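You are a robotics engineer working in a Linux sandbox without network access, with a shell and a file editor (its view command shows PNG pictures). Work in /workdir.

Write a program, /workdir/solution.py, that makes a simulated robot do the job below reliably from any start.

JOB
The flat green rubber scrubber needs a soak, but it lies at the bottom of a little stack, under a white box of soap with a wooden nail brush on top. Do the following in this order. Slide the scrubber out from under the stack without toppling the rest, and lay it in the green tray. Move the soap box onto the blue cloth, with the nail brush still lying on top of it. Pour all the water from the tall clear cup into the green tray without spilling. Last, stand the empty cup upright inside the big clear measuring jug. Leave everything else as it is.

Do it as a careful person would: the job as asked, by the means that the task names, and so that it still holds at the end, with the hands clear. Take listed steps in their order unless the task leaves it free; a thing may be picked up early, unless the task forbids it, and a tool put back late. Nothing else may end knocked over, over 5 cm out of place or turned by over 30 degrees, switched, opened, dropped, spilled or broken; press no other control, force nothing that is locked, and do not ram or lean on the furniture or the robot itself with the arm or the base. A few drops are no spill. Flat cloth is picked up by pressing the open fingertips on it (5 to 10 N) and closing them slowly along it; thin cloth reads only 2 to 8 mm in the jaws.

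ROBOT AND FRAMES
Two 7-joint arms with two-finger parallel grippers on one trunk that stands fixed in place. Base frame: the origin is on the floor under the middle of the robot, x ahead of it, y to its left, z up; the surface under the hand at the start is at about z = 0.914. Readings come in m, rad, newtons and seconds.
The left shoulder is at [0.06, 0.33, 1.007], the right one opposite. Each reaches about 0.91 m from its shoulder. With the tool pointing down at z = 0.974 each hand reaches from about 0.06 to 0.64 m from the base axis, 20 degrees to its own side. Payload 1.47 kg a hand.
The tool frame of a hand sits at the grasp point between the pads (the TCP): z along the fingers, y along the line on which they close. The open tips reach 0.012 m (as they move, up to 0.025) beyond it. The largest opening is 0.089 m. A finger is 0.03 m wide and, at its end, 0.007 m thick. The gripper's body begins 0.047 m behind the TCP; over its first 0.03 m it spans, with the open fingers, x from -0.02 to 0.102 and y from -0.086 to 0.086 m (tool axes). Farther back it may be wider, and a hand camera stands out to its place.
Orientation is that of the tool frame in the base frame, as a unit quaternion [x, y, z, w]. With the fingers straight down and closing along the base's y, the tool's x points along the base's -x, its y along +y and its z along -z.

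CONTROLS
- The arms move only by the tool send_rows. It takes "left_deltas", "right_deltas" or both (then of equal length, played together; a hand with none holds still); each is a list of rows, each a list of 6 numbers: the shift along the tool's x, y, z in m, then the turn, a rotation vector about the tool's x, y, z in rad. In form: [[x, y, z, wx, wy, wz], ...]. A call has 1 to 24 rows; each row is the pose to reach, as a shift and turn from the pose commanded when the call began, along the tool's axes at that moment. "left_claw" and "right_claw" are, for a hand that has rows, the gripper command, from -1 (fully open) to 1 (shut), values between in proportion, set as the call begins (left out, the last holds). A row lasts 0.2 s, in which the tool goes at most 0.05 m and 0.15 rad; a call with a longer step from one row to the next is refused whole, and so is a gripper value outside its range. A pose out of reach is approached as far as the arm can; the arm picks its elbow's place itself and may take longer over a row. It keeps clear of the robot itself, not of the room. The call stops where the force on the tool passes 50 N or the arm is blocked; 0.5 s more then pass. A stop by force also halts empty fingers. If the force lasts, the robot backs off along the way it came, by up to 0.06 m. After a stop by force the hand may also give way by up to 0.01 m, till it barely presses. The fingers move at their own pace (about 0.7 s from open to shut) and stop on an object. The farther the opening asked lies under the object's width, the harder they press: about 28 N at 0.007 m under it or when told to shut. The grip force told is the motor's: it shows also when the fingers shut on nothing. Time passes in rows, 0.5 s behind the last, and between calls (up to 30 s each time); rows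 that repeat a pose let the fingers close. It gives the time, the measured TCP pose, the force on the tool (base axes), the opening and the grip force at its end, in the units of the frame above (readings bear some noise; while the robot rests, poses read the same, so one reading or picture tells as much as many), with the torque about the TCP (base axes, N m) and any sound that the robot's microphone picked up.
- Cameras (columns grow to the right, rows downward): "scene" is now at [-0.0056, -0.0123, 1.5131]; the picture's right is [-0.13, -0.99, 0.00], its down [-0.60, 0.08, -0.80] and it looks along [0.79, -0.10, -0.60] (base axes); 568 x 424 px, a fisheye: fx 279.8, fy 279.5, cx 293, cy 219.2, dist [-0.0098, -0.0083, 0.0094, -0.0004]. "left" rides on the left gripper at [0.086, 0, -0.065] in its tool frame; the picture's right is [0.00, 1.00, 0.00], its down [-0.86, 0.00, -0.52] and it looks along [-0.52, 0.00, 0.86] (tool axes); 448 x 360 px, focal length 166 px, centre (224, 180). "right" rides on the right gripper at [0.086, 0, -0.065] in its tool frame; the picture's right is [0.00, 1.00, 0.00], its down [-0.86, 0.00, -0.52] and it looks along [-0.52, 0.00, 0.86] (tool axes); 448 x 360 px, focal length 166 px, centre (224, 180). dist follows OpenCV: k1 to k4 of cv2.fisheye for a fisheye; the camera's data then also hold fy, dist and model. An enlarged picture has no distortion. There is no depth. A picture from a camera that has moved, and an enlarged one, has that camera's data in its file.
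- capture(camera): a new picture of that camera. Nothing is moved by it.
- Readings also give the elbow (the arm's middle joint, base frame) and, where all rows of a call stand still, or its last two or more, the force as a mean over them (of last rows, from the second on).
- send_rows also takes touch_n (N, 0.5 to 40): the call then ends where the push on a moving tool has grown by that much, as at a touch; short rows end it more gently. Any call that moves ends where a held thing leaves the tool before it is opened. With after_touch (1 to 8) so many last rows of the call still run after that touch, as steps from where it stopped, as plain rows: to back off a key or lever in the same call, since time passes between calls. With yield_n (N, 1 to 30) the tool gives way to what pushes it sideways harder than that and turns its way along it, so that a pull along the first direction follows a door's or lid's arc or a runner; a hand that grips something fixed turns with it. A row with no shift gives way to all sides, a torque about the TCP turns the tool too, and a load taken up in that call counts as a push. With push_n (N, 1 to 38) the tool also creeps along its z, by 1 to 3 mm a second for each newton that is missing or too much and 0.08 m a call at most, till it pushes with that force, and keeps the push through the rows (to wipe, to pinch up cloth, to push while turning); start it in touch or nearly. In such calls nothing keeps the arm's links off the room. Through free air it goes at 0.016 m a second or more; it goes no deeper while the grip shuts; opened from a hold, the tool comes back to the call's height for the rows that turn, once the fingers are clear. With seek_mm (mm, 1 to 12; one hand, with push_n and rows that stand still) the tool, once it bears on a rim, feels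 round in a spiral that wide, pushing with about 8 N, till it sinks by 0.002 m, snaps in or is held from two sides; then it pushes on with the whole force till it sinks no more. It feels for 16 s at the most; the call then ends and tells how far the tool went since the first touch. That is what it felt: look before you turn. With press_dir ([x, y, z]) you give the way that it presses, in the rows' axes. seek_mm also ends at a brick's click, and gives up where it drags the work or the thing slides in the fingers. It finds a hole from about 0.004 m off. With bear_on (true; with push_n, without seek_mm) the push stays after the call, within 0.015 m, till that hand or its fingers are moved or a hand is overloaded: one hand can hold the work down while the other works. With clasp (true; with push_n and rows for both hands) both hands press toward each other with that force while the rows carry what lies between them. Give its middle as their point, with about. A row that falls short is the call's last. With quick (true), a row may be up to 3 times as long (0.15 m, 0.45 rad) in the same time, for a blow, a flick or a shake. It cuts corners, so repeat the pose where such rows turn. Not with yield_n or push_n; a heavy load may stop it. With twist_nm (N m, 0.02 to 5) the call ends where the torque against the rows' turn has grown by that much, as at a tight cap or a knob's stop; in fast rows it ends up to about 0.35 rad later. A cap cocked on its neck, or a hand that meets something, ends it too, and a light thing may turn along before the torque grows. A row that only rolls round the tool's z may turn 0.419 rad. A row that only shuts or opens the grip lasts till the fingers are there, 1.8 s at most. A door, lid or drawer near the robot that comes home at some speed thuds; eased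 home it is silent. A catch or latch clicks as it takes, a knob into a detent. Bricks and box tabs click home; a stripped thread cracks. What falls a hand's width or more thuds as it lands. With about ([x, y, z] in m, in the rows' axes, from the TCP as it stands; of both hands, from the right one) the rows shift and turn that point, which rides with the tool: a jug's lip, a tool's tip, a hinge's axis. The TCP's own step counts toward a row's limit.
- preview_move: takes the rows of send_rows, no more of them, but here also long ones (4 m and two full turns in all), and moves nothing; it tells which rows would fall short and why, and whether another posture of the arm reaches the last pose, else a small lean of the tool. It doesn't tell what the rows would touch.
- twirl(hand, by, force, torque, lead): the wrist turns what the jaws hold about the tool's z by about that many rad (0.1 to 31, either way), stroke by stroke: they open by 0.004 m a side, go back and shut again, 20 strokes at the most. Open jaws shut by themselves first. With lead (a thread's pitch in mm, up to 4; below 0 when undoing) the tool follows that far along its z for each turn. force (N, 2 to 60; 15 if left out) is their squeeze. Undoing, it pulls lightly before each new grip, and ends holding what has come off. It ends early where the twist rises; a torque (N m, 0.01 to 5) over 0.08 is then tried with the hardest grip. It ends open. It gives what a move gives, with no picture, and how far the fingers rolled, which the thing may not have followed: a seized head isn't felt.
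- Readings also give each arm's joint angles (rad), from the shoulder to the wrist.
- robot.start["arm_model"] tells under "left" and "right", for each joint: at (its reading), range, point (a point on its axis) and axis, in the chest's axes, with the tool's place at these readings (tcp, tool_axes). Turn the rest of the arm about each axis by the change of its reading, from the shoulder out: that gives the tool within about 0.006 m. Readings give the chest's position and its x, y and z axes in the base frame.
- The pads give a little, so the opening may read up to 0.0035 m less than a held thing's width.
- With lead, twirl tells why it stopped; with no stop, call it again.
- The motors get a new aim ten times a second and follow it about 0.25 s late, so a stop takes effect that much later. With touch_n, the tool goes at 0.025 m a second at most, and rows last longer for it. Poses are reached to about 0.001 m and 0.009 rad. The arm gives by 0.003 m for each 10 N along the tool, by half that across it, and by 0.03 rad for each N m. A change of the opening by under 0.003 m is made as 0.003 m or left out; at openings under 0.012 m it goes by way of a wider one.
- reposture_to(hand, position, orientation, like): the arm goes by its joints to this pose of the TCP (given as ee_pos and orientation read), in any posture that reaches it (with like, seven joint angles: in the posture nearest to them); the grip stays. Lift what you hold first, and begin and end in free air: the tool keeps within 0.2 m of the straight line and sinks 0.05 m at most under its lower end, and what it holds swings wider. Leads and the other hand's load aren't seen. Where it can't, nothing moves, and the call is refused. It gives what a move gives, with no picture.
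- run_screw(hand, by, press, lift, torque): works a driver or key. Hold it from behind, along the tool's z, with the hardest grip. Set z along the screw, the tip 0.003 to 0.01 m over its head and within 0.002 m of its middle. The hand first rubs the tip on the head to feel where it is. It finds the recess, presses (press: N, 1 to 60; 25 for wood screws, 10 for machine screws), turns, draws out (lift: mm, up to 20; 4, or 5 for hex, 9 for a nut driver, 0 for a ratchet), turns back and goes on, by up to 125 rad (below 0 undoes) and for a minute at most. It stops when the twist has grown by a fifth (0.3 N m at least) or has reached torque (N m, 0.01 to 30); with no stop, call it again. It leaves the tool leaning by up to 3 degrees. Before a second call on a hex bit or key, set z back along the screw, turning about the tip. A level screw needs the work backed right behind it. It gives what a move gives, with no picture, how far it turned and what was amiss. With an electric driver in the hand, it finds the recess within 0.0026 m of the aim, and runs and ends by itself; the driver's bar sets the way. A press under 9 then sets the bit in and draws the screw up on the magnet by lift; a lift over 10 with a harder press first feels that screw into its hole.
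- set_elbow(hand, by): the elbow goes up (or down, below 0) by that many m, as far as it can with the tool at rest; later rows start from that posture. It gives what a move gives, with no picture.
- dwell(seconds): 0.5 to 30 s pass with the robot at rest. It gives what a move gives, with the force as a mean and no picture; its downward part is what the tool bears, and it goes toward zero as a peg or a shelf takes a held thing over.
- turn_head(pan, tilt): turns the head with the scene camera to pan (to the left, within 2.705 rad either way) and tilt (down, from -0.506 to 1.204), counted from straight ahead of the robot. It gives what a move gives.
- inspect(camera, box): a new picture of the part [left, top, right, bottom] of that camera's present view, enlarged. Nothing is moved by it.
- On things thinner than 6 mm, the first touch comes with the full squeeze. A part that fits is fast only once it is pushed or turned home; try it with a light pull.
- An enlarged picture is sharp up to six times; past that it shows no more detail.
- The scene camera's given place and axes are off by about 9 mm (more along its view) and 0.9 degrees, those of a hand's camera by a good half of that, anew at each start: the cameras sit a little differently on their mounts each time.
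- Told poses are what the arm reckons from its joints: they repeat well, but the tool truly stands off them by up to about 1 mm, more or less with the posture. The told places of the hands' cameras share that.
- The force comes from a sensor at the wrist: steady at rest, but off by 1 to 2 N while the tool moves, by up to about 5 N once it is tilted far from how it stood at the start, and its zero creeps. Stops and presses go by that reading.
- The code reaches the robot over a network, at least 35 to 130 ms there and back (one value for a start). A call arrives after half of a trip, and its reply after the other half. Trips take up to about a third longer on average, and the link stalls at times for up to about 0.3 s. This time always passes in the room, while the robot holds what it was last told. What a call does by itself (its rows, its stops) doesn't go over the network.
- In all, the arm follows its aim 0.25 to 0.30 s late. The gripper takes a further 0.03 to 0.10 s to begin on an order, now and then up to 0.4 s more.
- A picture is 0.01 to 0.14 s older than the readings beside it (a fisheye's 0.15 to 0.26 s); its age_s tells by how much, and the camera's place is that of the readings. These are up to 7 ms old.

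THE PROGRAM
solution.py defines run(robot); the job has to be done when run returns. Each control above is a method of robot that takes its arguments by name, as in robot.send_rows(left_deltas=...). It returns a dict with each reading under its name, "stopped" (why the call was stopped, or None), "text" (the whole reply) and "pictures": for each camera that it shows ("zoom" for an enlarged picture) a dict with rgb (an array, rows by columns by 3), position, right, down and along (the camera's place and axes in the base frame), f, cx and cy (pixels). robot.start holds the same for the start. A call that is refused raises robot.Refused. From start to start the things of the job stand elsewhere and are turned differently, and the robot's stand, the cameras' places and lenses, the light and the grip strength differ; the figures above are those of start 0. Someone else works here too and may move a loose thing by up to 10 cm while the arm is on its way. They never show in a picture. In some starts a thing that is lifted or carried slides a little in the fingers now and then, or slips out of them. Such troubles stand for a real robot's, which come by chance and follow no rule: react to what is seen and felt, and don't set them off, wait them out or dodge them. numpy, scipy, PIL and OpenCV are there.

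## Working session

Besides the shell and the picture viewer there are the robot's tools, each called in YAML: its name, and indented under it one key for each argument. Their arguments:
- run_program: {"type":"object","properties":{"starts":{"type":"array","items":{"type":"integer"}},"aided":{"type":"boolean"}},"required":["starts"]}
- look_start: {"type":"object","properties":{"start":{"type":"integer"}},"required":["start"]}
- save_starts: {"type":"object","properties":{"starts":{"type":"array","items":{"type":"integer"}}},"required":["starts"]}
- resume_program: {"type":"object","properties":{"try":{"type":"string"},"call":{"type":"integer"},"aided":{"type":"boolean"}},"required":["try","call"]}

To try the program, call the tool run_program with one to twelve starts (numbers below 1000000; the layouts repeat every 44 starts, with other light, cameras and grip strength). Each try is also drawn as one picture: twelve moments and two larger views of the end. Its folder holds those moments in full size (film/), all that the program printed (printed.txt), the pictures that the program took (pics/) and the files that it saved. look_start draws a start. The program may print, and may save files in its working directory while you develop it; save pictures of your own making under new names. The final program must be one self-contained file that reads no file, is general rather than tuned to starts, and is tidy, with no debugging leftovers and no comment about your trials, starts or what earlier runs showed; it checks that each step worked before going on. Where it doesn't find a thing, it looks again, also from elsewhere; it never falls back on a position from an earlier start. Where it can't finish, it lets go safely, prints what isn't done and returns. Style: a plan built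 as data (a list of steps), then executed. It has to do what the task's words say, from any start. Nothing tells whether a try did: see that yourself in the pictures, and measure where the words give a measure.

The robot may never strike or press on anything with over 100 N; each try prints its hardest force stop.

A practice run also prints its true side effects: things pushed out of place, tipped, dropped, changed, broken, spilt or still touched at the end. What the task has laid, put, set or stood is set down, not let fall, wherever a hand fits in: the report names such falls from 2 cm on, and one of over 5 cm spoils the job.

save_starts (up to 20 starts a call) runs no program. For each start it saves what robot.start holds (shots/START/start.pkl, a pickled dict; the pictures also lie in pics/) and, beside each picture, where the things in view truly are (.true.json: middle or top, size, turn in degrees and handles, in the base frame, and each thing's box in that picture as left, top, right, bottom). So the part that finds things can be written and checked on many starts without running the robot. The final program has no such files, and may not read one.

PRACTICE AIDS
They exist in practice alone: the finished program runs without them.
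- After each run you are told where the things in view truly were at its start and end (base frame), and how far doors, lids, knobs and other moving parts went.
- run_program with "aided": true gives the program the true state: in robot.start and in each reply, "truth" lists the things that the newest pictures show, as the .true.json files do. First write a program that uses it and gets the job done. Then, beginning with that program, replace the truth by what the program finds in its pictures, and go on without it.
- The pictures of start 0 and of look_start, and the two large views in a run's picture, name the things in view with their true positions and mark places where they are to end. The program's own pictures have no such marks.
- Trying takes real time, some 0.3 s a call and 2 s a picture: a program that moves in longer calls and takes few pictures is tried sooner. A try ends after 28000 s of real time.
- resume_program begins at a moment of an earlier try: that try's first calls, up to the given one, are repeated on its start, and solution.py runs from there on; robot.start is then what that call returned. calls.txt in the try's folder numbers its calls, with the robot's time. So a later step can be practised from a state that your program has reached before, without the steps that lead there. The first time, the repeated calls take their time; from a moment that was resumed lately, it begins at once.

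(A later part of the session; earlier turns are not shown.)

```bash
cd /workdir && cp solution.py dev/final_v2.py && sed -n 1,420p solution.py
```

```text
"""Soak the scrubber: slide it out of the stack into the tray, move the soap box onto the cloth,
pour the cup into the tray and stand the cup in the jug."""
import copy
import itertools
from collections import Counter
from contextlib import suppress
from dataclasses import dataclass, replace
from functools import cached_property, partial
from typing import Callable

import cv2
import numpy as np
from scipy.spatial.distance import cdist
from scipy.spatial.transform import Rotation as Rot

COUNTER = 0.914
UP = np.array([0.0, 0.0, 1.0])
HANDS = {"left": 1, "right": -1}
WIDEST = 0.089


class Trouble(Exception):
    """A step did not go as planned and may be tried again."""


class NoWay(Trouble):
    """No route was found, and nothing has moved."""


def other_than(hand):
    return next(name for name in HANDS if name != hand)


def unit(vector):
    return np.asarray(vector, float) / np.linalg.norm(vector)


def turn_z(degrees):
    c, s = np.cos(np.radians(degrees)), np.sin(np.radians(degrees))
    return np.array([[c, -s, 0], [s, c, 0], [0, 0, 1.0]])


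def twist(rot):
    """The part of a rotation, or of each of many, that is about z, in degrees."""
    return np.degrees(np.arctan2(rot[..., 1, 0] - rot[..., 0, 1], rot[..., 0, 0] + rot[..., 1, 1]))


def tool(heading, pitch):
    """Tool axes with the fingers pitched down from a compass heading and the camera on their upper side."""
    c, s = np.cos(np.radians(pitch)), np.sin(np.radians(pitch))
    return turn_z(heading) @ np.array([[s, 0, c], [0, -1, 0], [c, 0, -s]])


def at_height(point, z):
    return np.array([point[0], point[1], z])


def apart(a, b):
    """The level distance between two points."""
    return float(np.hypot(a[0] - b[0], a[1] - b[1]))


def wrap(degrees, period=360):
    return (degrees + period / 2) % period - period / 2


class View:
    """A pinhole picture with its camera; mount is a correction of the camera's turn and place."""

    def __init__(self, camera, picture, mount=np.zeros(6)):
        self.camera = camera
        self.picture = picture
        self.rgb = np.asarray(picture["rgb"], np.float32)
        self.height, self.width = self.rgb.shape[:2]
        self.centre = np.array([picture["cx"], picture["cy"]]) - 0.5
        self.focal = picture["f"]
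        self.free = np.ones((self.height, self.width), np.float32)
        self.maps = {}
        self.correct(mount)

    def correct(self, mount):
        told = np.array([self.picture[axis] for axis in ("right", "down", "along")], float)
        self.axes = Rot.from_rotvec(mount[:3]).as_matrix() @ told
        self.eye = np.array(self.picture["position"]) + mount[3:] @ told

    def depth(self, points):
        return (np.asarray(points) - self.eye) @ self.axes[2]

    def project(self, points):
        local = (np.asarray(points) - self.eye) @ self.axes.T
        return self.centre + self.focal * local[..., :2] / np.maximum(local[..., 2:], 1e-3)

    def rays(self, pixels):
        return (np.asarray(pixels) - self.centre) / self.focal @ self.axes[:2] + self.axes[2]

    def ground(self, pixels, z=COUNTER):
        """Where the rays through these pixels meet the height z."""
        rays = self.rays(pixels)
        return self.eye + rays * ((z - self.eye[2]) / np.minimum(rays[..., 2:], -1e-3))

    def sample(self, image, pixels):
        """The image at these pixels (an array of rows by columns by 2); zero outside it."""
        pixels = np.clip(pixels, -1e4, 1e4).astype(np.float32)
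        return cv2.remap(image, pixels[..., 0], pixels[..., 1], cv2.INTER_LINEAR)

    def hide(self, middles, radii):
        """Marks what lies behind these balls as not seen."""
        rays = self.rays(np.dstack(np.meshgrid(np.arange(1.5, self.width, 4), np.arange(1.5, self.height, 4))))
        offsets = middles - self.eye
        tangents = np.sum(offsets ** 2, 1) - radii ** 2
        ahead = rays @ offsets[tangents > 0].T / np.linalg.norm(rays, axis=2, keepdims=True)
        clear = cv2.erode((ahead < np.sqrt(tangents[tangents > 0])).all(2).astype(np.float32), np.ones((3, 3)))
        self.free *= cv2.resize(clear, (self.width, self.height), interpolation=cv2.INTER_NEAREST)

    def without(self, *solids):
        """The same view, but blind where these convex solids (given by their corners) stand in the way."""
        other = copy.copy(self)
        other.maps, other.free = {"chroma": self.chroma()}, self.free.copy()
        for corners in solids:
            if self.depth(corners).min() > 0.01:
                cv2.fillConvexPoly(other.free, cv2.convexHull(self.project(corners).round().astype(np.int32)), 0)
        return other

    def chroma(self):
        """Colour as a complex number, red and blue against green, with the counter's grey at zero."""
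        if "chroma" not in self.maps:
            shade = np.log(blur(self.rgb, 0.8) + 6)
            colour, grey = shade[..., 0] - shade[..., 1] + 1j * (shade[..., 2] - shade[..., 1]), 0
            for reach in (0.2, 0.1):
                near = colour[(np.abs(colour - grey) < reach) & (shade[..., 1] > 4.3)]
                if len(near) > 500:
                    grey = complex(np.median(near.real), np.median(near.imag))
            self.maps["chroma"] = colour - grey
        return self.maps["chroma"]

    def coloured(self, hue, hue_span, saturation):
        """How fully each pixel has this colour, from 0 to 1."""
        if hue not in self.maps:
            colour = self.chroma() * np.exp(-1j * np.radians(hue))
            stray = np.abs(colour.imag) / (0.02 + np.abs(colour.real) * np.tan(np.radians(hue_span)))
            self.maps[hue] = (np.clip(colour.real / saturation, 0, 1) * np.clip(3 - 2.5 * stray, 0, 1)).astype(np.float32)
        return self.maps[hue]

    def speckle(self):
        """The local contrast, that of the bare counter, and the pixels that are grey enough to be the counter."""
        if "speckle" not in self.maps:
            grey = self.rgb.mean(2)
            plain = (np.abs(blur(self.chroma().real, 1.5) + 1j * blur(self.chroma().imag, 1.5)) < 0.09) & (blur(grey, 2) > 60)
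            plain = cv2.erode(plain.astype(np.float32), np.ones((5, 5))) * self.free
            contrast = blur(np.abs(blur(grey, 0.8) - blur(grey, 2.0)), 2.5) + 0.2
            self.maps["speckle"] = contrast, np.percentile(contrast[plain > 0], 60) if plain.any() else 1.0, plain
        return self.maps["speckle"]

    def veil(self):
        """Two layers: how much of the speckle is lost (0 to 1) where that can be told, and where it can."""
        if "veil" not in self.maps:
            contrast, usual, plain = self.speckle()
            self.maps["veil"] = np.dstack([np.clip(np.log(usual / contrast) / 0.8, 0, 1) * plain, plain]).astype(np.float32)
        return self.maps["veil"]

    def slopes(self):
        """The brightness gradient, scaled by the local contrast so that faint and strong edges count alike."""
        if "slopes" not in self.maps:
            grey = blur(self.rgb.mean(2), 1.0)
            slopes = np.dstack([np.gradient(grey, axis=1), np.gradient(grey, axis=0)])
            size = blur(np.linalg.norm(slopes, axis=2), 3) + 0.3
            self.maps["slopes"] = (slopes * (self.free / size)[..., None]).astype(np.float32)
        return self.maps["slopes"]


def blur(image, sigma):
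    return cv2.GaussianBlur(image, (0, 0), sigma)


def grid(x_range, y_range, step, z=COUNTER):
    x, y = np.meshgrid(np.arange(*x_range, step), np.arange(*y_range, step), indexing="ij")
    return np.dstack([x, y, np.full_like(x, z)])


def counter_grain(view, plan, step):
    """The speckle of the bare counter as seen from straight above, and where the view shows it."""
    pixels = view.project(plan)
    coarseness = max(0.3, 0.4 * step * view.focal / view.depth(view.ground([view.width / 2, view.height / 2])))
    rgb = view.sample(blur(view.rgb, coarseness), pixels)
    grey = rgb.mean(2)
    tint = blur(rgb, 1.5) / (np.median(view.rgb.reshape(-1, 3), 0) + 1)
    bare = (view.sample(view.free, pixels) > 0.99) & (blur(grey, 2) > 45) & (np.ptp(tint, axis=2) < 0.15 * tint.mean(2))
    shade = np.log(grey + 10)
    return blur(shade, 0.7) - blur(shade, 4), bare


def speckle_matches(views, reach):
    """Pixels at which two views show the same patch of the counter, looked for within this reach."""
    step, half = 0.0015, 16
    plan = grid((0.26, 0.8), (-0.75, 0.75), step)
    grains = [counter_grain(view, plan, step) for view in views]
    margin = int(reach / step)
    rim = half + margin
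    matches = []
    for (a, (grain_a, bare_a)), (b, (grain_b, bare_b)) in itertools.combinations(zip(views, grains), 2):
        if np.allclose(a.eye, b.eye, atol=0.01):
            continue
        common = cv2.blur((bare_a & bare_b).astype(np.float32), (2 * half + 1,) * 2) > 0.98
        first, second = [], []
        for i, j in np.argwhere(common[rim:-rim:half, rim:-rim:half]) * half + rim:
            score = cv2.matchTemplate(grain_b[i - rim:i + rim + 1, j - rim:j + rim + 1],
                                      grain_a[i - half:i + half + 1, j - half:j + half + 1], cv2.TM_CCOEFF_NORMED)
            u, v = np.unravel_index(score.argmax(), score.shape)
            if score[u, v] > 0.55 and 0 < min(u, v) and max(u, v) < 2 * margin:
                shift = [u - margin + vertex(*score[u - 1:u + 2, v]), v - margin + vertex(*score[u, v - 1:v + 2]), 0]
                first.append(plan[i, j])
                second.append(plan[i, j] + step * np.array(shift))
        if len(first) >= 4:
            matches.append((a, b, a.project(first), b.project(second)))
    return matches


def vertex(before, peak, after):
    return 0.5 * (before - after) / min(before - 2 * peak + after, -1e-9)


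def ground_slope(view, pixels):
    """Where these pixels lie on the counter, and how that changes with the view's correction."""
    points = view.ground(pixels)
    rays = points - view.eye
    moves = np.concatenate([np.cross(rays[:, None], view.axes), np.broadcast_to(view.axes, (len(rays), 3, 3))], 1)
    moves = moves - rays[:, None] * moves[..., 2:] / rays[:, None, 2:]
    return points[:, :2].ravel(), moves[..., :2].transpose(0, 2, 1).reshape(-1, 6)


def calibrate(views):
    """The camera corrections that make all views agree on the counter's speckle, and the misfit that is left.

    Each view from a hand gets a small correction of its own as well, for the play of the arm."""
    cameras = sorted({view.camera for view in views})
    spread = np.array([[0.01] * 3 + [0.007] * 3] * len(cameras)
                      + [[1e-4] * 6 if view.camera == "scene" else [0.0015] * 3 + [0.0005] * 3 for view in views])
    blocks = {view: [cameras.index(view.camera), len(cameras) + i] for i, view in enumerate(views)}
    guess, gaps = np.zeros_like(spread), []
    for reach, scales in ((0.035, np.geomspace(0.02, 0.001, 8)), (0.006, np.geomspace(0.001, 0.0003, 5))):
        matches = speckle_matches(views, reach)
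        for scale in scales:
            normal, pull, gaps = np.diag(spread.ravel() ** -2), guess.ravel() / spread.ravel() ** 2, []
            for a, b, in_a, in_b in matches:
                (at_a, slope_a), (at_b, slope_b) = ground_slope(a, in_a), ground_slope(b, in_b)
                slope = np.zeros((len(at_a), len(guess), 6))
                slope[:, blocks[a]] += slope_a[:, None]
                slope[:, blocks[b]] -= slope_b[:, None]
                slope, gap = slope.reshape(len(at_a), -1), at_a - at_b
                weighted = slope.T / (4 * (scale ** 2 + gap ** 2))
                normal, pull = normal + weighted @ slope, pull + weighted @ gap
                gaps.extend(np.abs(gap))
            guess -= np.linalg.solve(normal, pull).reshape(guess.shape)
            for view in views:
                view.correct(guess[blocks[view]].sum(0))
    return dict(zip(cameras, guess)), np.median(gaps) if len(gaps) > 200 else np.inf


def lift(flat, z):
    """Points in space from level places given as complex numbers."""
    return np.stack(np.broadcast_arrays(flat.real, flat.imag, z), -1)


def placed(poses, flat):
    return (poses[:, :1] + 1j * poses[:, 1:2]) + flat * np.exp(1j * np.radians(poses[:, 2:3]))


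def around(pose, spans, steps):
    axes = [middle + step * np.arange(-round(span / step), round(span / step) + 1) for middle, span, step in zip(pose, spans, steps)]
    return np.stack(np.meshgrid(*axes, indexing="ij"), -1).reshape(-1, len(pose))


def scores_of(score, poses):
    return np.concatenate([score(poses[i:i + 2000]) for i in range(0, len(poses), 2000)])


def best_near(score, pose, spans, steps):
    poses = around(pose, spans, steps)
    return poses[scores_of(score, poses).argmax()]


def peaks(poses, scores, spacing, count):
    """The best poses that lie at least this far apart or are turned clearly differently."""
    found = []
    for _ in range(count):
        found.append(poses[scores.argmax()])
        alike = (np.linalg.norm(poses[:, :2] - found[-1][:2], axis=1) < spacing) & (np.abs(wrap(poses[:, 2] - found[-1][2])) < 20)
        scores = np.where(alike, -np.inf, scores)
    return found


def showing(views, poses, z):
    """The views that show at least some of these places."""
    points = lift(placed(poses, np.zeros(1)), z)[::1 + len(poses) // 2000]
    return [view for view in views if view.sample(view.free, view.project(points)).any()]


def rounded(length, width, radius):
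    """A rectangle with round corners whose length lies along y."""
    angles = np.radians(np.arange(0, 360, 15) + 7.5)
    way = np.column_stack([np.cos(angles), np.sin(angles)])
    return np.sign(way) * [width / 2 - radius, length / 2 - radius] + radius * way


class Prism:
    """An upright coloured shape: its outline (anticlockwise), the heights of the coloured part and its colour.

    A fit counts in full only where enough of the outline is in view; a plain outline needs more."""

    def __init__(self, corners, low, high, hue, hue_span, saturation, period, enough=0.3):
        ring = np.vstack([corners, corners[:1]])
        along = np.r_[0, np.cumsum(np.linalg.norm(np.diff(ring, axis=0), axis=1))]
        spots = np.linspace(0, along[-1], 96, endpoint=False)
        self.outline = np.interp(spots, along, ring[:, 0]) + 1j * np.interp(spots, along, ring[:, 1])
        self.normals = -1j * (np.roll(self.outline, -1) - np.roll(self.outline, 1))
        self.normals /= np.abs(self.normals)
        self.size = np.abs(self.outline).max()
        self.low, self.high, self.period, self.enough = low, high, period, enough
        self.colour = (hue, hue_span, saturation)

    def filled(self, views, floor, poses):
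        """How much of the colour there is about these places."""
        rings = np.abs(self.outline).min() * np.outer((0.45, 0.9), np.exp(2j * np.pi * np.arange(8) / 8)).ravel()
        points, found, seen = lift(placed(poses, rings), floor + self.high), 0, 0.2
        for view in views:
            free = view.sample(view.free, view.project(points))
            found, seen = found + (free * view.sample(view.coloured(*self.colour), view.project(points))).mean(1), seen + free.mean(1)
        return found / seen

    def edge(self, views, floor, gap, poses):
        """How much of the outline has the colour inside and not outside, and how much of it is in view."""
        every = 3 if gap > 0.004 else 1
        outline = placed(poses, self.outline[::every])
        normals = self.normals[::every] * np.exp(1j * np.radians(poses[:, 2:3]))
        found, seen = 0, 0
        for view in views:
            facing = (normals.conj() * (complex(*view.eye[:2]) - outline)).real > 0
            z = floor + np.where(facing, self.low, self.high)
            inner, outer = (view.project(lift(outline + side * gap * normals, z)) for side in (-1, 1))
            free, colour = view.sample(view.free, inner) * view.sample(view.free, outer), view.coloured(*self.colour)
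            found = found + (free * (view.sample(colour, inner) - view.sample(colour, outer))).mean(1)
            seen = seen + free.mean(1)
        return found, seen

    def search(self, views, floor, places):
        """The pose (x, y, degrees) about these places that suits the pictures best, and how well (0 to 1)."""
        def score(step):
            return lambda poses: self.edge(views, floor, max(step, 0.0012), poses)[0]

        def steps(step):
            return np.array([step, step, np.degrees(step / self.size)])

        guesses = peaks(places, scores_of(partial(self.filled, views, floor), places), 1.5 * self.size, 3)
        poses = np.vstack([around(guess, (0.6 * self.size, 0.6 * self.size, self.period / 2), steps(self.size / 10)) for guess in guesses])
        views = showing(views, poses, floor) or views
        fits = peaks(poses, scores_of(score(self.size / 10), poses), self.size / 2, 5)
        for step in np.geomspace(self.size / 20, 0.0004, 5):
            fits = [best_near(score(step), pose, 3 * steps(step), steps(step)) for pose in fits]
        found, seen = self.edge(views, floor, max(0.003, self.size / 20), np.array(fits))
        best = found.argmax()
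        return fits[best], found[best] / max(seen[best], self.enough)


def edge_strength(view, points):
    """The strength of a steady edge along short curves; points are poses by curves by samples by 3."""
    pixels = view.project(points)
    along = np.gradient(pixels, axis=2)
    across = np.stack([-along[..., 1], along[..., 0]], -1) / (np.linalg.norm(along, axis=-1, keepdims=True) + 1e-6)
    slopes = view.sample(view.slopes(), pixels.reshape(len(pixels), -1, 2)).reshape(pixels.shape)
    return np.abs(np.sum(slopes * across, -1).mean(2))


class Vessel:
    """A clear round shape that widens from its foot to its rim; a lying one has its mouth along its x."""

    def __init__(self, foot, rim, height, lying=False):
        self.foot, self.rim, self.height, self.lying = foot, rim, height, lying
        self.period = 360 if lying else 1e-6
        self.axes = Rot.from_euler("y", lying * np.arctan2(height, rim - foot)).as_matrix()
        self.origin = lying * np.array([-height / 2, 0, foot])

    def radius(self, z):
        return self.foot + (self.rim - self.foot) * z / self.height

    def frames(self, poses):
        """For each pose, the middle of the foot and the vessel's axes as rows."""
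        turns = Rot.from_rotvec(np.outer(poses[:, 2], UP), degrees=True).as_matrix()
        return (poses * [1, 1, 0] + COUNTER * UP + turns @ self.origin)[:, None, None], (turns @ self.axes).transpose(0, 2, 1)[:, None]

    def facing(self, view, origins, axes):
        """The camera's bearing about the axis, the angle from there to the outline, and how slantwise it looks."""
        x, y, z = np.moveaxis((view.eye - origins) @ axes.swapaxes(2, 3), -1, 0)
        off = np.hypot(x, y)
        return (x + 1j * y) / off, np.arccos(np.clip(self.radius(z) / off, -1, 1)), off / z

    def veil(self, views, poses):
        """How much duller the counter's speckle is through both walls than beside them."""
        heights = np.linspace(0.08, 0.92, 8)[:, None] * self.height
        radii = self.radius(heights)
        origins, axes = self.frames(poses)
        sums = np.zeros((4, 2, len(poses)))
        for view in views:
            toward, edge, slant = self.facing(view, origins, axes)
            parts = [(radii * np.exp(1j * edge * np.linspace(-0.72, 0.72, 7)), heights),
                     ((radii + [0.005, 0.012]) * np.exp(1j * edge), heights), ((radii + [0.005, 0.012]) * np.exp(-1j * edge), heights),
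                     ((self.foot + np.array([[0.005], [0.012]])) * np.sign(slant) * np.exp(1j * edge * np.linspace(-0.8, 0.8, 5)),
                      -0.005 * self.lying)]
            for total, (flat, z) in zip(sums, parts):
                pixels = view.project(origins + lift(toward * flat, z) @ axes).reshape(len(poses), -1, 2)
                total += np.clip(np.abs(slant.ravel()) / 0.2 - 1.5, 0, 1) * view.sample(view.veil(), pixels).mean(1).T
        body = sums[0, 0] / (sums[0, 1] + 0.1)
        beside = (sums[1:, 0] + 0.05 * body) / (sums[1:, 1] + 0.1)
        return body - 0.5 * (beside.mean(0) + beside.max(0))

    def edges(self, views, poses):
        """How clearly the pictures show the rim, the sides and the foot."""
        heights = np.linspace(0, self.height, 36).reshape(3, 12)
        origins, axes = self.frames(poses)
        strengths = []
        for view in views:
```

run_program:
  starts: [36,37,38,39,40,41,42,43,6,7]

```text
start 36: the program ran to its end; ended at 539 s after 293 calls; force stops 0; side effects: none; picture: runs/041_start36/film.png
truly, at the start (base frame, m): silicone scrubber middle [0.5, -0.199, 0.921], turned -90.0 degrees; peg tray top [0.417, 0.083, 0.918], turned -108.0 degrees; soap box middle [0.509, -0.205, 0.944], turned -90.0 degrees; face cloth middle [0.731, 0.028, 0.917], its own corners [[0.596, 0.166, 0.918], [0.593, -0.097, 0.917], [0.858, -0.104, 0.916], [0.862, 0.158, 0.919]], 100% lying open; tall plastic cup middle [0.497, 0.475, 0.987], turned 25.0 degrees; peg tray middle [0.417, 0.083, 0.934], turned -108.0 degrees; jug top [0.421, -0.5, 0.918], turned 162.0 degrees; nail brush middle [0.509, -0.205, 0.978], turned -90.0 degrees; striped sport socks middle [0.66, -0.2, 0.941]; measuring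 jug middle [0.407, -0.496, 0.986], turned 162.0 degrees; striped sport socks middle [0.65, -0.32, 0.941]
truly, at the end (base frame, m): silicone scrubber middle [0.417, 0.082, 0.925], turned -83.0 degrees; peg tray top [0.417, 0.083, 0.918], turned -108.0 degrees; soap box middle [0.684, 0.027, 0.936], turned -135.0 degrees; face cloth middle [0.731, 0.028, 0.917], its own corners [[0.596, 0.166, 0.918], [0.593, -0.097, 0.917], [0.858, -0.104, 0.916], [0.862, 0.158, 0.919]], 100% lying open; tall plastic cup middle [0.423, -0.502, 0.991], turned -20.0 degrees; peg tray middle [0.417, 0.083, 0.934], turned -108.0 degrees; jug top [0.421, -0.5, 0.918], turned 162.0 degrees; measuring jug middle [0.407, -0.496, 0.986], turned 162.0 degrees; worn sponge middle [0.624, -0.555, 0.925]; striped sport socks middle [0.65, -0.32, 0.941]; sponge middle [0.66, 0.35, 0.93]; sink stopper middle [0.62, 0.23, 0.928], turned -90.0 degrees; striped sport socks middle [0.66, -0.2, 0.941]; powder scoop middle [0.77, -0.5, 0.935], turned -10.0 degrees; scrubbing brush middle [0.79, 0.333, 0.956], turned -82.0 degrees
truly, parts that move: tumble dryer water tank slides from 0 (shut) to 200 (open) mm: 0 at the start, 0 to 0 on the way, 0 at the end; top drawer slides from 0 (shut) to 420 (open) mm: 0 at the start, 0 to 0 on the way, 0 at the end; kitchen scale tare button slides from 0 (shut) to 2 (open) mm: -0 at the start, -0 to -0 on the way, -0 at the end; spray bottle trigger turns from 0 (shut) to 20 (open) degrees: -0 at the start, -0 to -0 on the way, -0 at the end; tumble dryer program dial turns from 0 (shut) to 315 (open) degrees: 0 at the start, 0 to 0 on the way, 0 at the end; tumble dryer start button slides from 0 (shut) to 2 (open) mm: -0 at the start, -0 to -0 on the way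, -0 at the end; tumble dryer power button slides from 0 (shut) to 2 (open) mm: -0 at the start, -0 to -0 on the way, -0 at the end; washer start button slides from 0 (shut) to 3 (open) mm: -0 at the start, -0 to -0 on the way, -0 at the end
lay the scrubber in the tray: the scrubber has been moved
The job is done.

start 37: the program ran to its end; ended at 540 s after 297 calls; force stops 0; side effects: none; picture: runs/041_start37/film.png
truly, at the start (base frame, m): silicone scrubber middle [0.5, -0.099, 0.921], turned -90.0 degrees; peg tray top [0.388, 0.103, 0.918], turned 98.0 degrees; soap box middle [0.509, -0.105, 0.944], turned -90.0 degrees; face cloth middle [0.732, 0.128, 0.917], its own corners [[0.596, 0.266, 0.918], [0.593, 0.003, 0.917], [0.858, -0.004, 0.916], [0.862, 0.258, 0.919]], 100% lying open; tall plastic cup middle [0.375, 0.436, 0.987], turned -157.0 degrees; peg tray middle [0.388, 0.103, 0.934], turned 98.0 degrees; jug top [0.488, -0.457, 0.918], turned -158.0 degrees; nail brush middle [0.509, -0.105, 0.978], turned -90.0 degrees; striped sport socks middle [0.66, -0.1, 0.941]; striped sport socks middle [0.65, -0.22, 0.941]; measuring jug middle [0.474, -0.463, 0.986], turned -158.0 degrees; sink stopper middle [0.62, 0.33, 0.928], turned -90.0 degrees
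truly, at the end (base frame, m): silicone scrubber middle [0.388, 0.102, 0.925], turned -78.0 degrees; peg tray top [0.388, 0.103, 0.918], turned 98.0 degrees; soap box middle [0.71, 0.126, 0.936], turned -40.0 degrees; face cloth middle [0.732, 0.128, 0.917], its own corners [[0.596, 0.266, 0.918], [0.593, 0.003, 0.917], [0.858, -0.004, 0.916], [0.862, 0.258, 0.919]], 100% lying open; tall plastic cup middle [0.486, -0.456, 0.991], turned 154.0 degrees; peg tray middle [0.388, 0.103, 0.934], turned 98.0 degrees; jug top [0.488, -0.457, 0.918], turned -158.0 degrees; measuring jug middle [0.474, -0.463, 0.986], turned -158.0 degrees; worn sponge middle [0.624, -0.455, 0.925]; sponge middle [0.66, 0.45, 0.93]; sink stopper middle [0.62, 0.33, 0.928], turned -90.0 degrees; striped sport socks middle [0.65, -0.22, 0.941]; powder scoop middle [0.77, -0.4, 0.935], turned -10.0 degrees; scrubbing brush middle [0.79, 0.433, 0.956], turned -82.0 degrees; tumble dryer program dial middle [0.386, 0.407, 0.776], turned to 0.0 degrees (shut 0.0, open 315.0)
truly, parts that move: tumble dryer program dial turns from 0 (shut) to 315 (open) degrees: 0 at the start, 0 to 0 on the way, 0 at the end; top drawer slides from 0 (shut) to 420 (open) mm: 0 at the start, 0 to 0 on the way, 0 at the end; kitchen scale tare button slides from 0 (shut) to 2 (open) mm: -0 at the start, -0 to -0 on the way, -0 at the end; tumble dryer start button slides from 0 (shut) to 2 (open) mm: -0 at the start, -0 to -0 on the way, -0 at the end; tumble dryer power button slides from 0 (shut) to 2 (open) mm: -0 at the start, -0 to -0 on the way, -0 at the end; spray bottle trigger turns from 0 (shut) to 20 (open) degrees: -0 at the start, -0 to -0 on the way, -0 at the end; tumble dryer water tank slides from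 0 (shut) to 200 (open) mm: 0 at the start, 0 to 0 on the way, 0 at the end
lay the scrubber in the tray: the scrubber has been moved
The job is done.

start 38: the program ran to its end; ended at 708 s after 370 calls; force stops 0; side effects: none; picture: runs/041_start38/film.png
truly, at the start (base frame, m): silicone scrubber middle [0.5, -0.149, 0.921], turned -90.0 degrees; peg tray top [0.443, 0.163, 0.918], turned -88.0 degrees; soap box middle [0.509, -0.155, 0.944], turned -90.0 degrees; face cloth middle [0.731, 0.078, 0.917], its own corners [[0.596, 0.216, 0.918], [0.593, -0.046, 0.917], [0.858, -0.054, 0.916], [0.862, 0.209, 0.919]], 100% lying open; tall plastic cup middle [0.389, 0.442, 0.987], turned 61.0 degrees; peg tray middle [0.443, 0.163, 0.934], turned -88.0 degrees; jug top [0.482, -0.566, 0.918], turned 174.0 degrees; nail brush middle [0.509, -0.155, 0.978], turned -90.0 degrees; striped sport socks middle [0.66, -0.15, 0.941]; striped sport socks middle [0.65, -0.27, 0.941]
truly, at the end (base frame, m): silicone scrubber middle [0.443, 0.163, 0.925], turned -89.0 degrees; peg tray top [0.443, 0.163, 0.918], turned -88.0 degrees; soap box middle [0.734, 0.076, 0.936], turned -14.0 degrees; face cloth middle [0.731, 0.078, 0.917], its own corners [[0.596, 0.216, 0.918], [0.593, -0.046, 0.917], [0.858, -0.054, 0.916], [0.862, 0.209, 0.919]], 100% lying open; tall plastic cup middle [0.485, -0.57, 0.991], turned -51.0 degrees; peg tray middle [0.443, 0.163, 0.934], turned -88.0 degrees; jug top [0.482, -0.568, 0.918], turned 173.0 degrees; measuring jug middle [0.468, -0.566, 0.986], turned 173.0 degrees; worn sponge middle [0.624, -0.505, 0.925]; sponge middle [0.66, 0.4, 0.93]; sink stopper middle [0.62, 0.28, 0.928], turned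 -90.0 degrees; striped sport socks middle [0.65, -0.27, 0.941]; powder scoop middle [0.77, -0.45, 0.935], turned -10.0 degrees; scrubbing brush middle [0.79, 0.383, 0.956], turned -82.0 degrees
truly, parts that move: tumble dryer program dial turns from 0 (shut) to 315 (open) degrees: 0 at the start, 0 to 0 on the way, 0 at the end; tumble dryer water tank slides from 0 (shut) to 200 (open) mm: 0 at the start, 0 to 0 on the way, 0 at the end; top drawer slides from 0 (shut) to 420 (open) mm: 0 at the start, 0 to 0 on the way, 0 at the end; kitchen scale tare button slides from 0 (shut) to 2 (open) mm: -0 at the start, -0 to -0 on the way, -0 at the end; spray bottle trigger turns from 0 (shut) to 20 (open) degrees: -0 at the start, -0 to -0 on the way, -0 at the end
stand the cup in the jug: stopped in row 6 (right hand): the held thing left the tool; the commanded pose is now the measured one
The job is done.

start 39: the program ran to its end; ended at 603 s after 309 calls; force stops 0; side effects: none; picture: runs/041_start39/film.png
truly, at the start (base frame, m): silicone scrubber middle [0.55, -0.149, 0.921], turned -90.0 degrees; peg tray top [0.457, 0.065, 0.918], turned -44.0 degrees; soap box middle [0.559, -0.155, 0.944], turned -90.0 degrees; face cloth middle [0.781, 0.078, 0.917], its own corners [[0.646, 0.216, 0.918], [0.643, -0.046, 0.917], [0.908, -0.054, 0.916], [0.912, 0.209, 0.919]], 100% lying open; tall plastic cup middle [0.457, 0.514, 0.987], turned -84.0 degrees; peg tray middle [0.457, 0.065, 0.934], turned -44.0 degrees; jug top [0.551, -0.391, 0.918], turned 8.0 degrees; nail brush middle [0.559, -0.155, 0.978], turned -90.0 degrees
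truly, at the end (base frame, m): silicone scrubber middle [0.456, 0.066, 0.925], turned -90.0 degrees; peg tray top [0.457, 0.065, 0.918], turned -44.0 degrees; soap box middle [0.734, 0.076, 0.936], turned -13.0 degrees; face cloth middle [0.781, 0.078, 0.917], its own corners [[0.646, 0.216, 0.918], [0.643, -0.046, 0.917], [0.908, -0.054, 0.916], [0.912, 0.209, 0.919]], 100% lying open; tall plastic cup middle [0.55, -0.39, 0.991], turned 172.0 degrees; peg tray middle [0.457, 0.065, 0.934], turned -44.0 degrees; jug top [0.551, -0.391, 0.918], turned 9.0 degrees; measuring jug middle [0.565, -0.389, 0.986], turned 9.0 degrees; worn sponge middle [0.674, -0.505, 0.925]; sponge middle [0.71, 0.4, 0.93]; sink stopper middle [0.67, 0.28, 0.928], turned -90.0 degrees; striped sport socks middle [0.7, -0.27, 0.941]
truly, parts that move: tumble dryer program dial turns from 0 (shut) to 315 (open) degrees: 0 at the start, 0 to 0 on the way, 0 at the end; tumble dryer water tank slides from 0 (shut) to 200 (open) mm: 0 at the start, 0 to 0 on the way, 0 at the end; top drawer slides from 0 (shut) to 420 (open) mm: 0 at the start, 0 to 0 on the way, 0 at the end; kitchen scale tare button slides from 0 (shut) to 2 (open) mm: -0 at the start, -0 to -0 on the way, -0 at the end; middle drawer slides from 0 (shut) to 420 (open) mm: 0 at the start, 0 to 0 on the way, 0 at the end; tumble dryer start button slides from 0 (shut) to 2 (open) mm: -0 at the start, -0 to -0 on the way, -0 at the end; tumble dryer power button slides from 0 (shut) to 2 (open) mm: -0 at the start, -0 to -0 on the way, -0 at the end; washer start button slides from 0 (shut) to 3 (open) mm: -0 at the start, -0 to -0 on the way, -0 at the end
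The job is done.

start 40: the program ran to its end; ended at 511 s after 277 calls; force stops 0; side effects: none; picture: runs/041_start40/film.png
truly, at the start (base frame, m): silicone scrubber middle [0.5, -0.099, 0.921], turned -90.0 degrees; peg tray top [0.451, 0.098, 0.918], turned -14.0 degrees; soap box middle [0.509, -0.105, 0.944], turned -90.0 degrees; face cloth middle [0.732, 0.128, 0.917], its own corners [[0.596, 0.266, 0.918], [0.593, 0.003, 0.917], [0.858, -0.004, 0.916], [0.862, 0.258, 0.919]], 100% lying open; tall plastic cup middle [0.471, 0.314, 0.987], turned 77.0 degrees; peg tray middle [0.451, 0.098, 0.934], turned -14.0 degrees; jug top [0.432, -0.437, 0.918], turned 42.0 degrees; nail brush middle [0.509, -0.105, 0.978], turned -90.0 degrees; sink stopper middle [0.62, 0.33, 0.928], turned -90.0 degrees; measuring jug middle [0.443, -0.427, 0.986], turned 42.0 degrees
truly, at the end (base frame, m): silicone scrubber middle [0.45, 0.099, 0.925], turned -93.0 degrees; peg tray top [0.451, 0.098, 0.918], turned -14.0 degrees; soap box middle [0.709, 0.127, 0.936], turned -43.0 degrees; face cloth middle [0.732, 0.128, 0.917], its own corners [[0.596, 0.266, 0.918], [0.593, 0.003, 0.917], [0.858, -0.004, 0.916], [0.862, 0.258, 0.919]], 100% lying open; tall plastic cup middle [0.433, -0.438, 0.991], turned 17.0 degrees; peg tray middle [0.451, 0.098, 0.934], turned -14.0 degrees; jug top [0.432, -0.437, 0.918], turned 42.0 degrees; measuring jug middle [0.443, -0.428, 0.986], turned 42.0 degrees; worn sponge middle [0.624, -0.455, 0.925]; sponge middle [0.66, 0.45, 0.93]; sink stopper middle [0.62, 0.33, 0.928], turned -90.0 degrees; striped sport socks middle [0.65, -0.22, 0.941]; powder scoop middle [0.77, -0.4, 0.935], turned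 -10.0 degrees; scrubbing brush middle [0.79, 0.433, 0.956], turned -82.0 degrees; tumble dryer program dial middle [0.386, 0.407, 0.776], turned to 0.0 degrees (shut 0.0, open 315.0)
truly, parts that move: tumble dryer program dial turns from 0 (shut) to 315 (open) degrees: 0 at the start, 0 to 0 on the way, 0 at the end; top drawer slides from 0 (shut) to 420 (open) mm: 0 at the start, 0 to 0 on the way, 0 at the end; kitchen scale tare button slides from 0 (shut) to 2 (open) mm: -0 at the start, -0 to -0 on the way, -0 at the end; spray bottle trigger turns from 0 (shut) to 20 (open) degrees: -0 at the start, -0 to -0 on the way, -0 at the end; tumble dryer water tank slides from 0 (shut) to 200 (open) mm: 0 at the start, 0 to 0 on the way, 0 at the end
The job is done.

start 41: the program ran to its end; ended at 521 s after 277 calls; force stops 0; side effects: none; picture: runs/041_start41/film.png
truly, at the start (base frame, m): silicone scrubber middle [0.55, -0.099, 0.921], turned -90.0 degrees; peg tray top [0.461, 0.133, 0.918], turned -108.0 degrees; soap box middle [0.559, -0.105, 0.944], turned -90.0 degrees; face cloth middle [0.782, 0.128, 0.917], its own corners [[0.646, 0.266, 0.918], [0.643, 0.003, 0.917], [0.908, -0.004, 0.916], [0.912, 0.258, 0.919]], 100% lying open; tall plastic cup middle [0.524, 0.563, 0.987], turned 27.0 degrees; peg tray middle [0.461, 0.133, 0.934], turned -108.0 degrees; jug top [0.427, -0.291, 0.918], turned -85.0 degrees; nail brush middle [0.559, -0.105, 0.978], turned -90.0 degrees; measuring jug middle [0.428, -0.306, 0.986], turned -85.0 degrees
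truly, at the end (base frame, m): silicone scrubber middle [0.461, 0.133, 0.925], turned -89.0 degrees; peg tray top [0.461, 0.133, 0.918], turned -108.0 degrees; soap box middle [0.76, 0.126, 0.936], turned -9.0 degrees; face cloth middle [0.782, 0.128, 0.917], its own corners [[0.646, 0.266, 0.918], [0.643, 0.003, 0.917], [0.908, -0.004, 0.916], [0.912, 0.258, 0.919]], 100% lying open; tall plastic cup middle [0.426, -0.291, 0.991], turned 7.0 degrees; peg tray middle [0.461, 0.133, 0.934], turned -108.0 degrees; jug top [0.427, -0.291, 0.918], turned -85.0 degrees; measuring jug middle [0.428, -0.306, 0.986], turned -85.0 degrees; worn sponge middle [0.674, -0.455, 0.925]; sink stopper middle [0.67, 0.33, 0.928], turned -90.0 degrees; sponge middle [0.71, 0.45, 0.93]; striped sport socks middle [0.7, -0.22, 0.941]; tumble dryer program dial middle [0.436, 0.407, 0.776], turned to 0.0 degrees (shut 0.0, open 315.0)
truly, parts that move: tumble dryer program dial turns from 0 (shut) to 315 (open) degrees: 0 at the start, 0 to 0 on the way, 0 at the end; tumble dryer water tank slides from 0 (shut) to 200 (open) mm: 0 at the start, 0 to 0 on the way, 0 at the end; top drawer slides from 0 (shut) to 420 (open) mm: 0 at the start, 0 to 0 on the way, 0 at the end; kitchen scale tare button slides from 0 (shut) to 2 (open) mm: -0 at the start, -0 to -0 on the way, -0 at the end; tumble dryer start button slides from 0 (shut) to 2 (open) mm: -0 at the start, -0 to -0 on the way, -0 at the end; tumble dryer power button slides from 0 (shut) to 2 (open) mm: -0 at the start, -0 to -0 on the way, -0 at the end; spray bottle trigger turns from 0 (shut) to 20 (open) degrees: -0 at the start, -0 to -0 on the way, -0 at the end; washer start button slides from 0 (shut) to 3 (open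) mm: -0 at the start, -0 to -0 on the way, -0 at the end
The job is done.

start 42: the program ran to its end; ended at 585 s after 318 calls; force stops 0; side effects: none; picture: runs/041_start42/film.png
truly, at the start (base frame, m): silicone scrubber middle [0.5, -0.149, 0.921], turned -90.0 degrees; peg tray top [0.4, 0.063, 0.918], turned -8.0 degrees; soap box middle [0.509, -0.155, 0.944], turned -90.0 degrees; face cloth middle [0.731, 0.078, 0.917], its own corners [[0.596, 0.216, 0.918], [0.593, -0.047, 0.917], [0.858, -0.054, 0.916], [0.862, 0.208, 0.919]], 100% lying open; tall plastic cup middle [0.513, 0.532, 0.987], turned -163.0 degrees; peg tray middle [0.4, 0.063, 0.934], turned -8.0 degrees; jug top [0.519, -0.308, 0.918], turned -92.0 degrees; nail brush middle [0.509, -0.155, 0.978], turned -90.0 degrees; measuring jug middle [0.518, -0.323, 0.986], turned -92.0 degrees; striped sport socks middle [0.66, -0.15, 0.941]; striped sport socks middle [0.65, -0.27, 0.941]; sink stopper middle [0.62, 0.28, 0.928], turned -90.0 degrees
truly, at the end (base frame, m): silicone scrubber middle [0.399, 0.063, 0.925], turned -94.0 degrees; peg tray top [0.4, 0.063, 0.918], turned -8.0 degrees; soap box middle [0.733, 0.076, 0.936], turned -25.0 degrees; face cloth middle [0.731, 0.078, 0.917], its own corners [[0.596, 0.216, 0.918], [0.593, -0.047, 0.917], [0.858, -0.054, 0.916], [0.862, 0.208, 0.919]], 100% lying open; tall plastic cup middle [0.518, -0.307, 0.991], turned 144.0 degrees; peg tray middle [0.4, 0.063, 0.934], turned -8.0 degrees; jug top [0.519, -0.308, 0.918], turned -92.0 degrees; measuring jug middle [0.518, -0.323, 0.986], turned -92.0 degrees; worn sponge middle [0.624, -0.505, 0.925]; sponge middle [0.66, 0.4, 0.93]; striped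 sport socks middle [0.65, -0.27, 0.941]; sink stopper middle [0.62, 0.28, 0.928], turned -90.0 degrees; powder scoop middle [0.77, -0.45, 0.935], turned -10.0 degrees; scrubbing brush middle [0.79, 0.383, 0.956], turned -82.0 degrees
truly, parts that move: tumble dryer program dial turns from 0 (shut) to 315 (open) degrees: 0 at the start, 0 to 0 on the way, 0 at the end; tumble dryer water tank slides from 0 (shut) to 200 (open) mm: 0 at the start, 0 to 0 on the way, 0 at the end; top drawer slides from 0 (shut) to 420 (open) mm: 0 at the start, 0 to 0 on the way, 0 at the end; kitchen scale tare button slides from 0 (shut) to 2 (open) mm: -0 at the start, -0 to -0 on the way, -0 at the end; tumble dryer power button slides from 0 (shut) to 2 (open) mm: -0 at the start, -0 to -0 on the way, -0 at the end; spray bottle trigger turns from 0 (shut) to 20 (open) degrees: -0 at the start, -0 to -0 on the way, -0 at the end; washer start button slides from 0 (shut) to 3 (open) mm: -0 at the start, -0 to -0 on the way, -0 at the end; rinse dial turns from 0 (shut) to 76 (open) degrees: -0 at the start, -0 to -0 on the way, -0 at the end
slide the scrubber out from under the stack: the scrubber has been moved
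The job is done.

start 43: the program ran to its end; ended at 653 s after 348 calls; force stops 0; side effects: none; picture: runs/041_start43/film.png
truly, at the start (base frame, m): silicone scrubber middle [0.5, -0.149, 0.921], turned -90.0 degrees; peg tray top [0.448, 0.292, 0.918], turned -171.0 degrees; soap box middle [0.509, -0.155, 0.944], turned -90.0 degrees; face cloth middle [0.731, 0.078, 0.917], its own corners [[0.596, 0.216, 0.918], [0.593, -0.047, 0.917], [0.858, -0.054, 0.916], [0.862, 0.208, 0.919]], 100% lying open; tall plastic cup middle [0.494, 0.54, 0.987], turned -74.0 degrees; peg tray middle [0.448, 0.292, 0.934], turned -171.0 degrees; jug top [0.443, -0.358, 0.918], turned 50.0 degrees; nail brush middle [0.509, -0.155, 0.978], turned -90.0 degrees; measuring jug middle [0.452, -0.347, 0.986], turned 50.0 degrees; sink stopper middle [0.62, 0.28, 0.928], turned -90.0 degrees
truly, at the end (base frame, m): silicone scrubber middle [0.446, 0.291, 0.925], turned -58.0 degrees; peg tray top [0.448, 0.292, 0.918], turned -171.0 degrees; soap box middle [0.728, 0.077, 0.936], turned -14.0 degrees; face cloth middle [0.731, 0.078, 0.917], its own corners [[0.596, 0.216, 0.918], [0.593, -0.047, 0.917], [0.858, -0.054, 0.916], [0.862, 0.208, 0.919]], 100% lying open; tall plastic cup middle [0.442, -0.357, 0.991], turned -98.0 degrees; peg tray middle [0.448, 0.292, 0.934], turned -171.0 degrees; jug top [0.443, -0.358, 0.918], turned 50.0 degrees; measuring jug middle [0.452, -0.347, 0.986], turned 50.0 degrees; worn sponge middle [0.624, -0.505, 0.925]; sponge middle [0.66, 0.4, 0.93]; sink stopper middle [0.62, 0.28, 0.928], turned -90.0 degrees; striped sport socks middle [0.65, -0.27, 0.941]; powder scoop middle [0.77, -0.45, 0.935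], turned -10.0 degrees; scrubbing brush middle [0.79, 0.383, 0.956], turned -82.0 degrees
truly, parts that move: tumble dryer program dial turns from 0 (shut) to 315 (open) degrees: 0 at the start, 0 to 0 on the way, 0 at the end; tumble dryer water tank slides from 0 (shut) to 200 (open) mm: 0 at the start, 0 to 0 on the way, 0 at the end; top drawer slides from 0 (shut) to 420 (open) mm: 0 at the start, 0 to 0 on the way, 0 at the end; kitchen scale tare button slides from 0 (shut) to 2 (open) mm: -0 at the start, -0 to -0 on the way, -0 at the end; tumble dryer power button slides from 0 (shut) to 2 (open) mm: -0 at the start, -0 to -0 on the way, -0 at the end; tumble dryer start button slides from 0 (shut) to 2 (open) mm: -0 at the start, -0 to -0 on the way, -0 at the end; spray bottle trigger turns from 0 (shut) to 20 (open) degrees: -0 at the start, -0 to -0 on the way, -0 at the end; washer start button slides from 0 (shut) to 3 (open) mm: -0 at the start, -0 to -0 on the way, -0 at the end
lay the scrubber in the tray: the scrubber has been moved
move the soap box with the brush onto the cloth: stopped in row 6 (left hand): the held thing left the tool; the commanded pose is now the measured one
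The job is done.

start 6: the simulator could not run this start; take another

start 7: the simulator could not run this start; take another
```

```bash
cd /workdir; for s in 36 37 38 39 40 41 42 43; do echo $s $(ls runs/041_start$s/pics/*.png | tail -5 | xargs -n1 basename) ; done; cat dev/mont.py; ls runs/041_start36 runs/041_start36/film
```

```text
36 327_zoom.png 328_zoom.png 329_zoom.png 330_zoom.png 331_zoom.png
37 330_zoom.png 331_zoom.png 332_zoom.png 333_zoom.png 334_zoom.png
38 409_zoom.png 410_zoom.png 411_zoom.png 412_zoom.png 413_zoom.png
39 345_zoom.png 346_zoom.png 347_zoom.png 348_zoom.png 349_zoom.png
40 309_zoom.png 310_zoom.png 311_zoom.png 312_zoom.png 313_zoom.png
41 311_zoom.png 312_zoom.png 313_zoom.png 314_zoom.png 315_zoom.png
42 354_zoom.png 355_zoom.png 356_zoom.png 357_zoom.png 358_zoom.png
43 384_zoom.png 385_zoom.png 386_zoom.png 387_zoom.png 388_zoom.png
import sys,cv2,numpy as np,glob
out,cols,w=sys.argv[1],int(sys.argv[2]),int(sys.argv[3]); ims=[]
for a in sys.argv[4:]:
    run,ns=a.split(':')
    for n in ns.split(','):
        f=glob.glob(f'/workdir/runs/{run}/pics/{int(n):03}_*.png')[0]; im=cv2.imread(f)
        h=int(w*0.85); s=min(w/im.shape[1],h/im.shape[0]); im=cv2.resize(im,None,fx=s,fy=s,interpolation=cv2.INTER_AREA); c=np.zeros((h,w,3),np.uint8); c[:im.shape[0],:im.shape[1]]=im[:h,:w]
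        cv2.putText(c,f'{run[4:]} {n}',(3,14),0,0.5,(0,255,255),1); ims.append(c)
while len(ims)%cols: ims.append(np.zeros_like(ims[0]))
cv2.imwrite(out,np.vstack([np.hstack(ims[i:i+cols]) for i in range(0,len(ims),cols)]))
runs/041_start36:
calls.txt
film
film.png
pics
printed.txt
solution.py

runs/041_start36/film:
00_0s.png
01_23s.png
02_62s.png
03_90s.png
04_115s.png
05_139s.png
06_177s.png
07_206s.png
08_282s.png
09_370s.png
10_441s.png
11_539s.png
```

View /workdir/runs/041_start38/film.png

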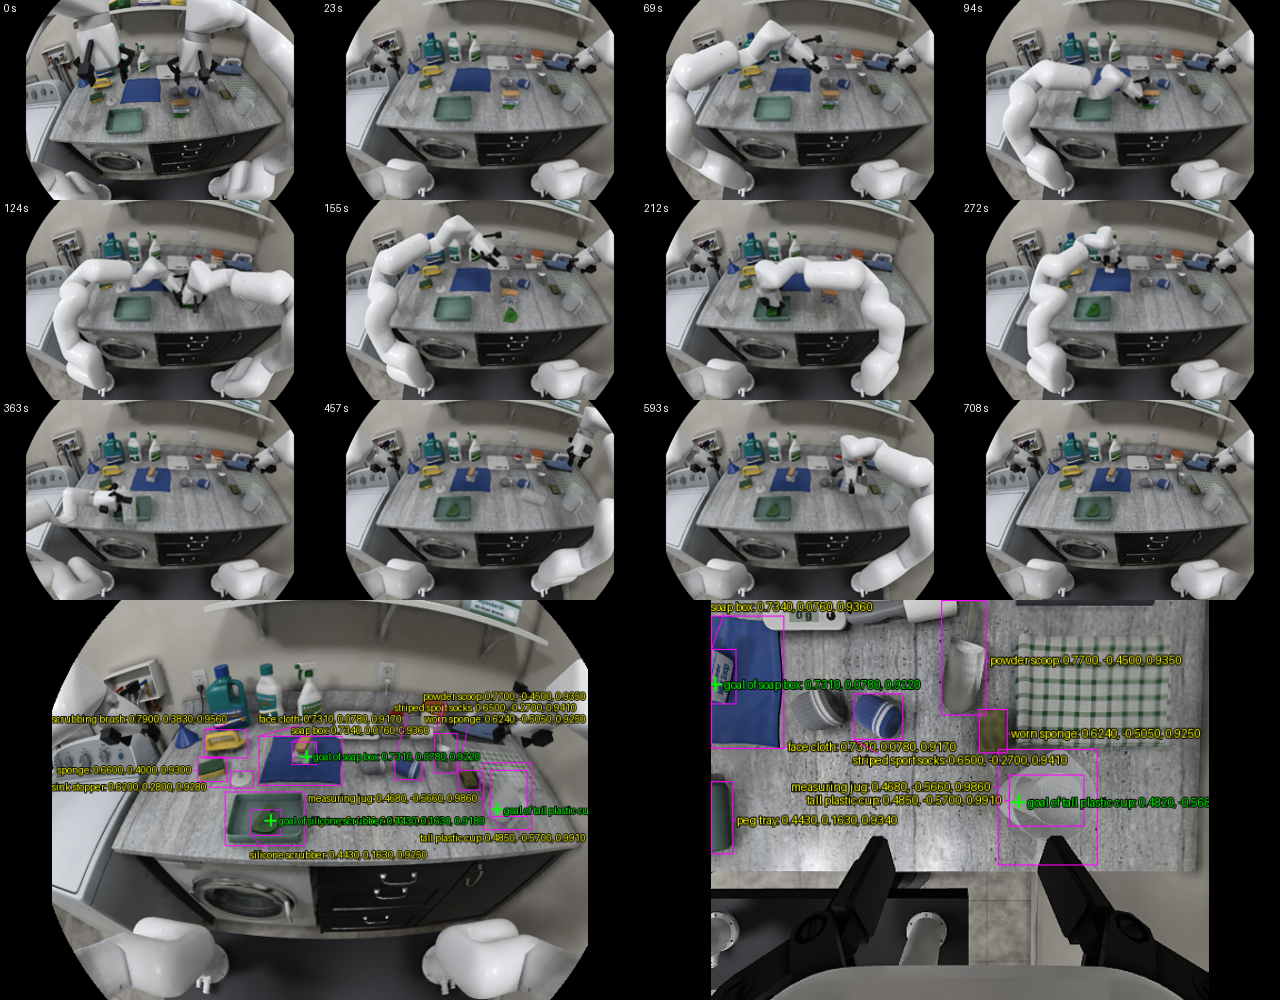

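```bash
cd /workdir; python3 dev/mont.py dev/end41a.png 4 400 041_start36:329 041_start37:332 041_start38:411 041_start39:347 041_start40:311 041_start41:313 041_start42:356 041_start43:386; python3 dev/mont.py dev/end41b.png 4 400 041_start36:330,331 041_start37:333,334 041_start38:412,413 041_start39:348,349 041_start40:312,313 041_start41:314,315 041_start42:357,358 041_start43:387,388
```

```text
(no output)
```

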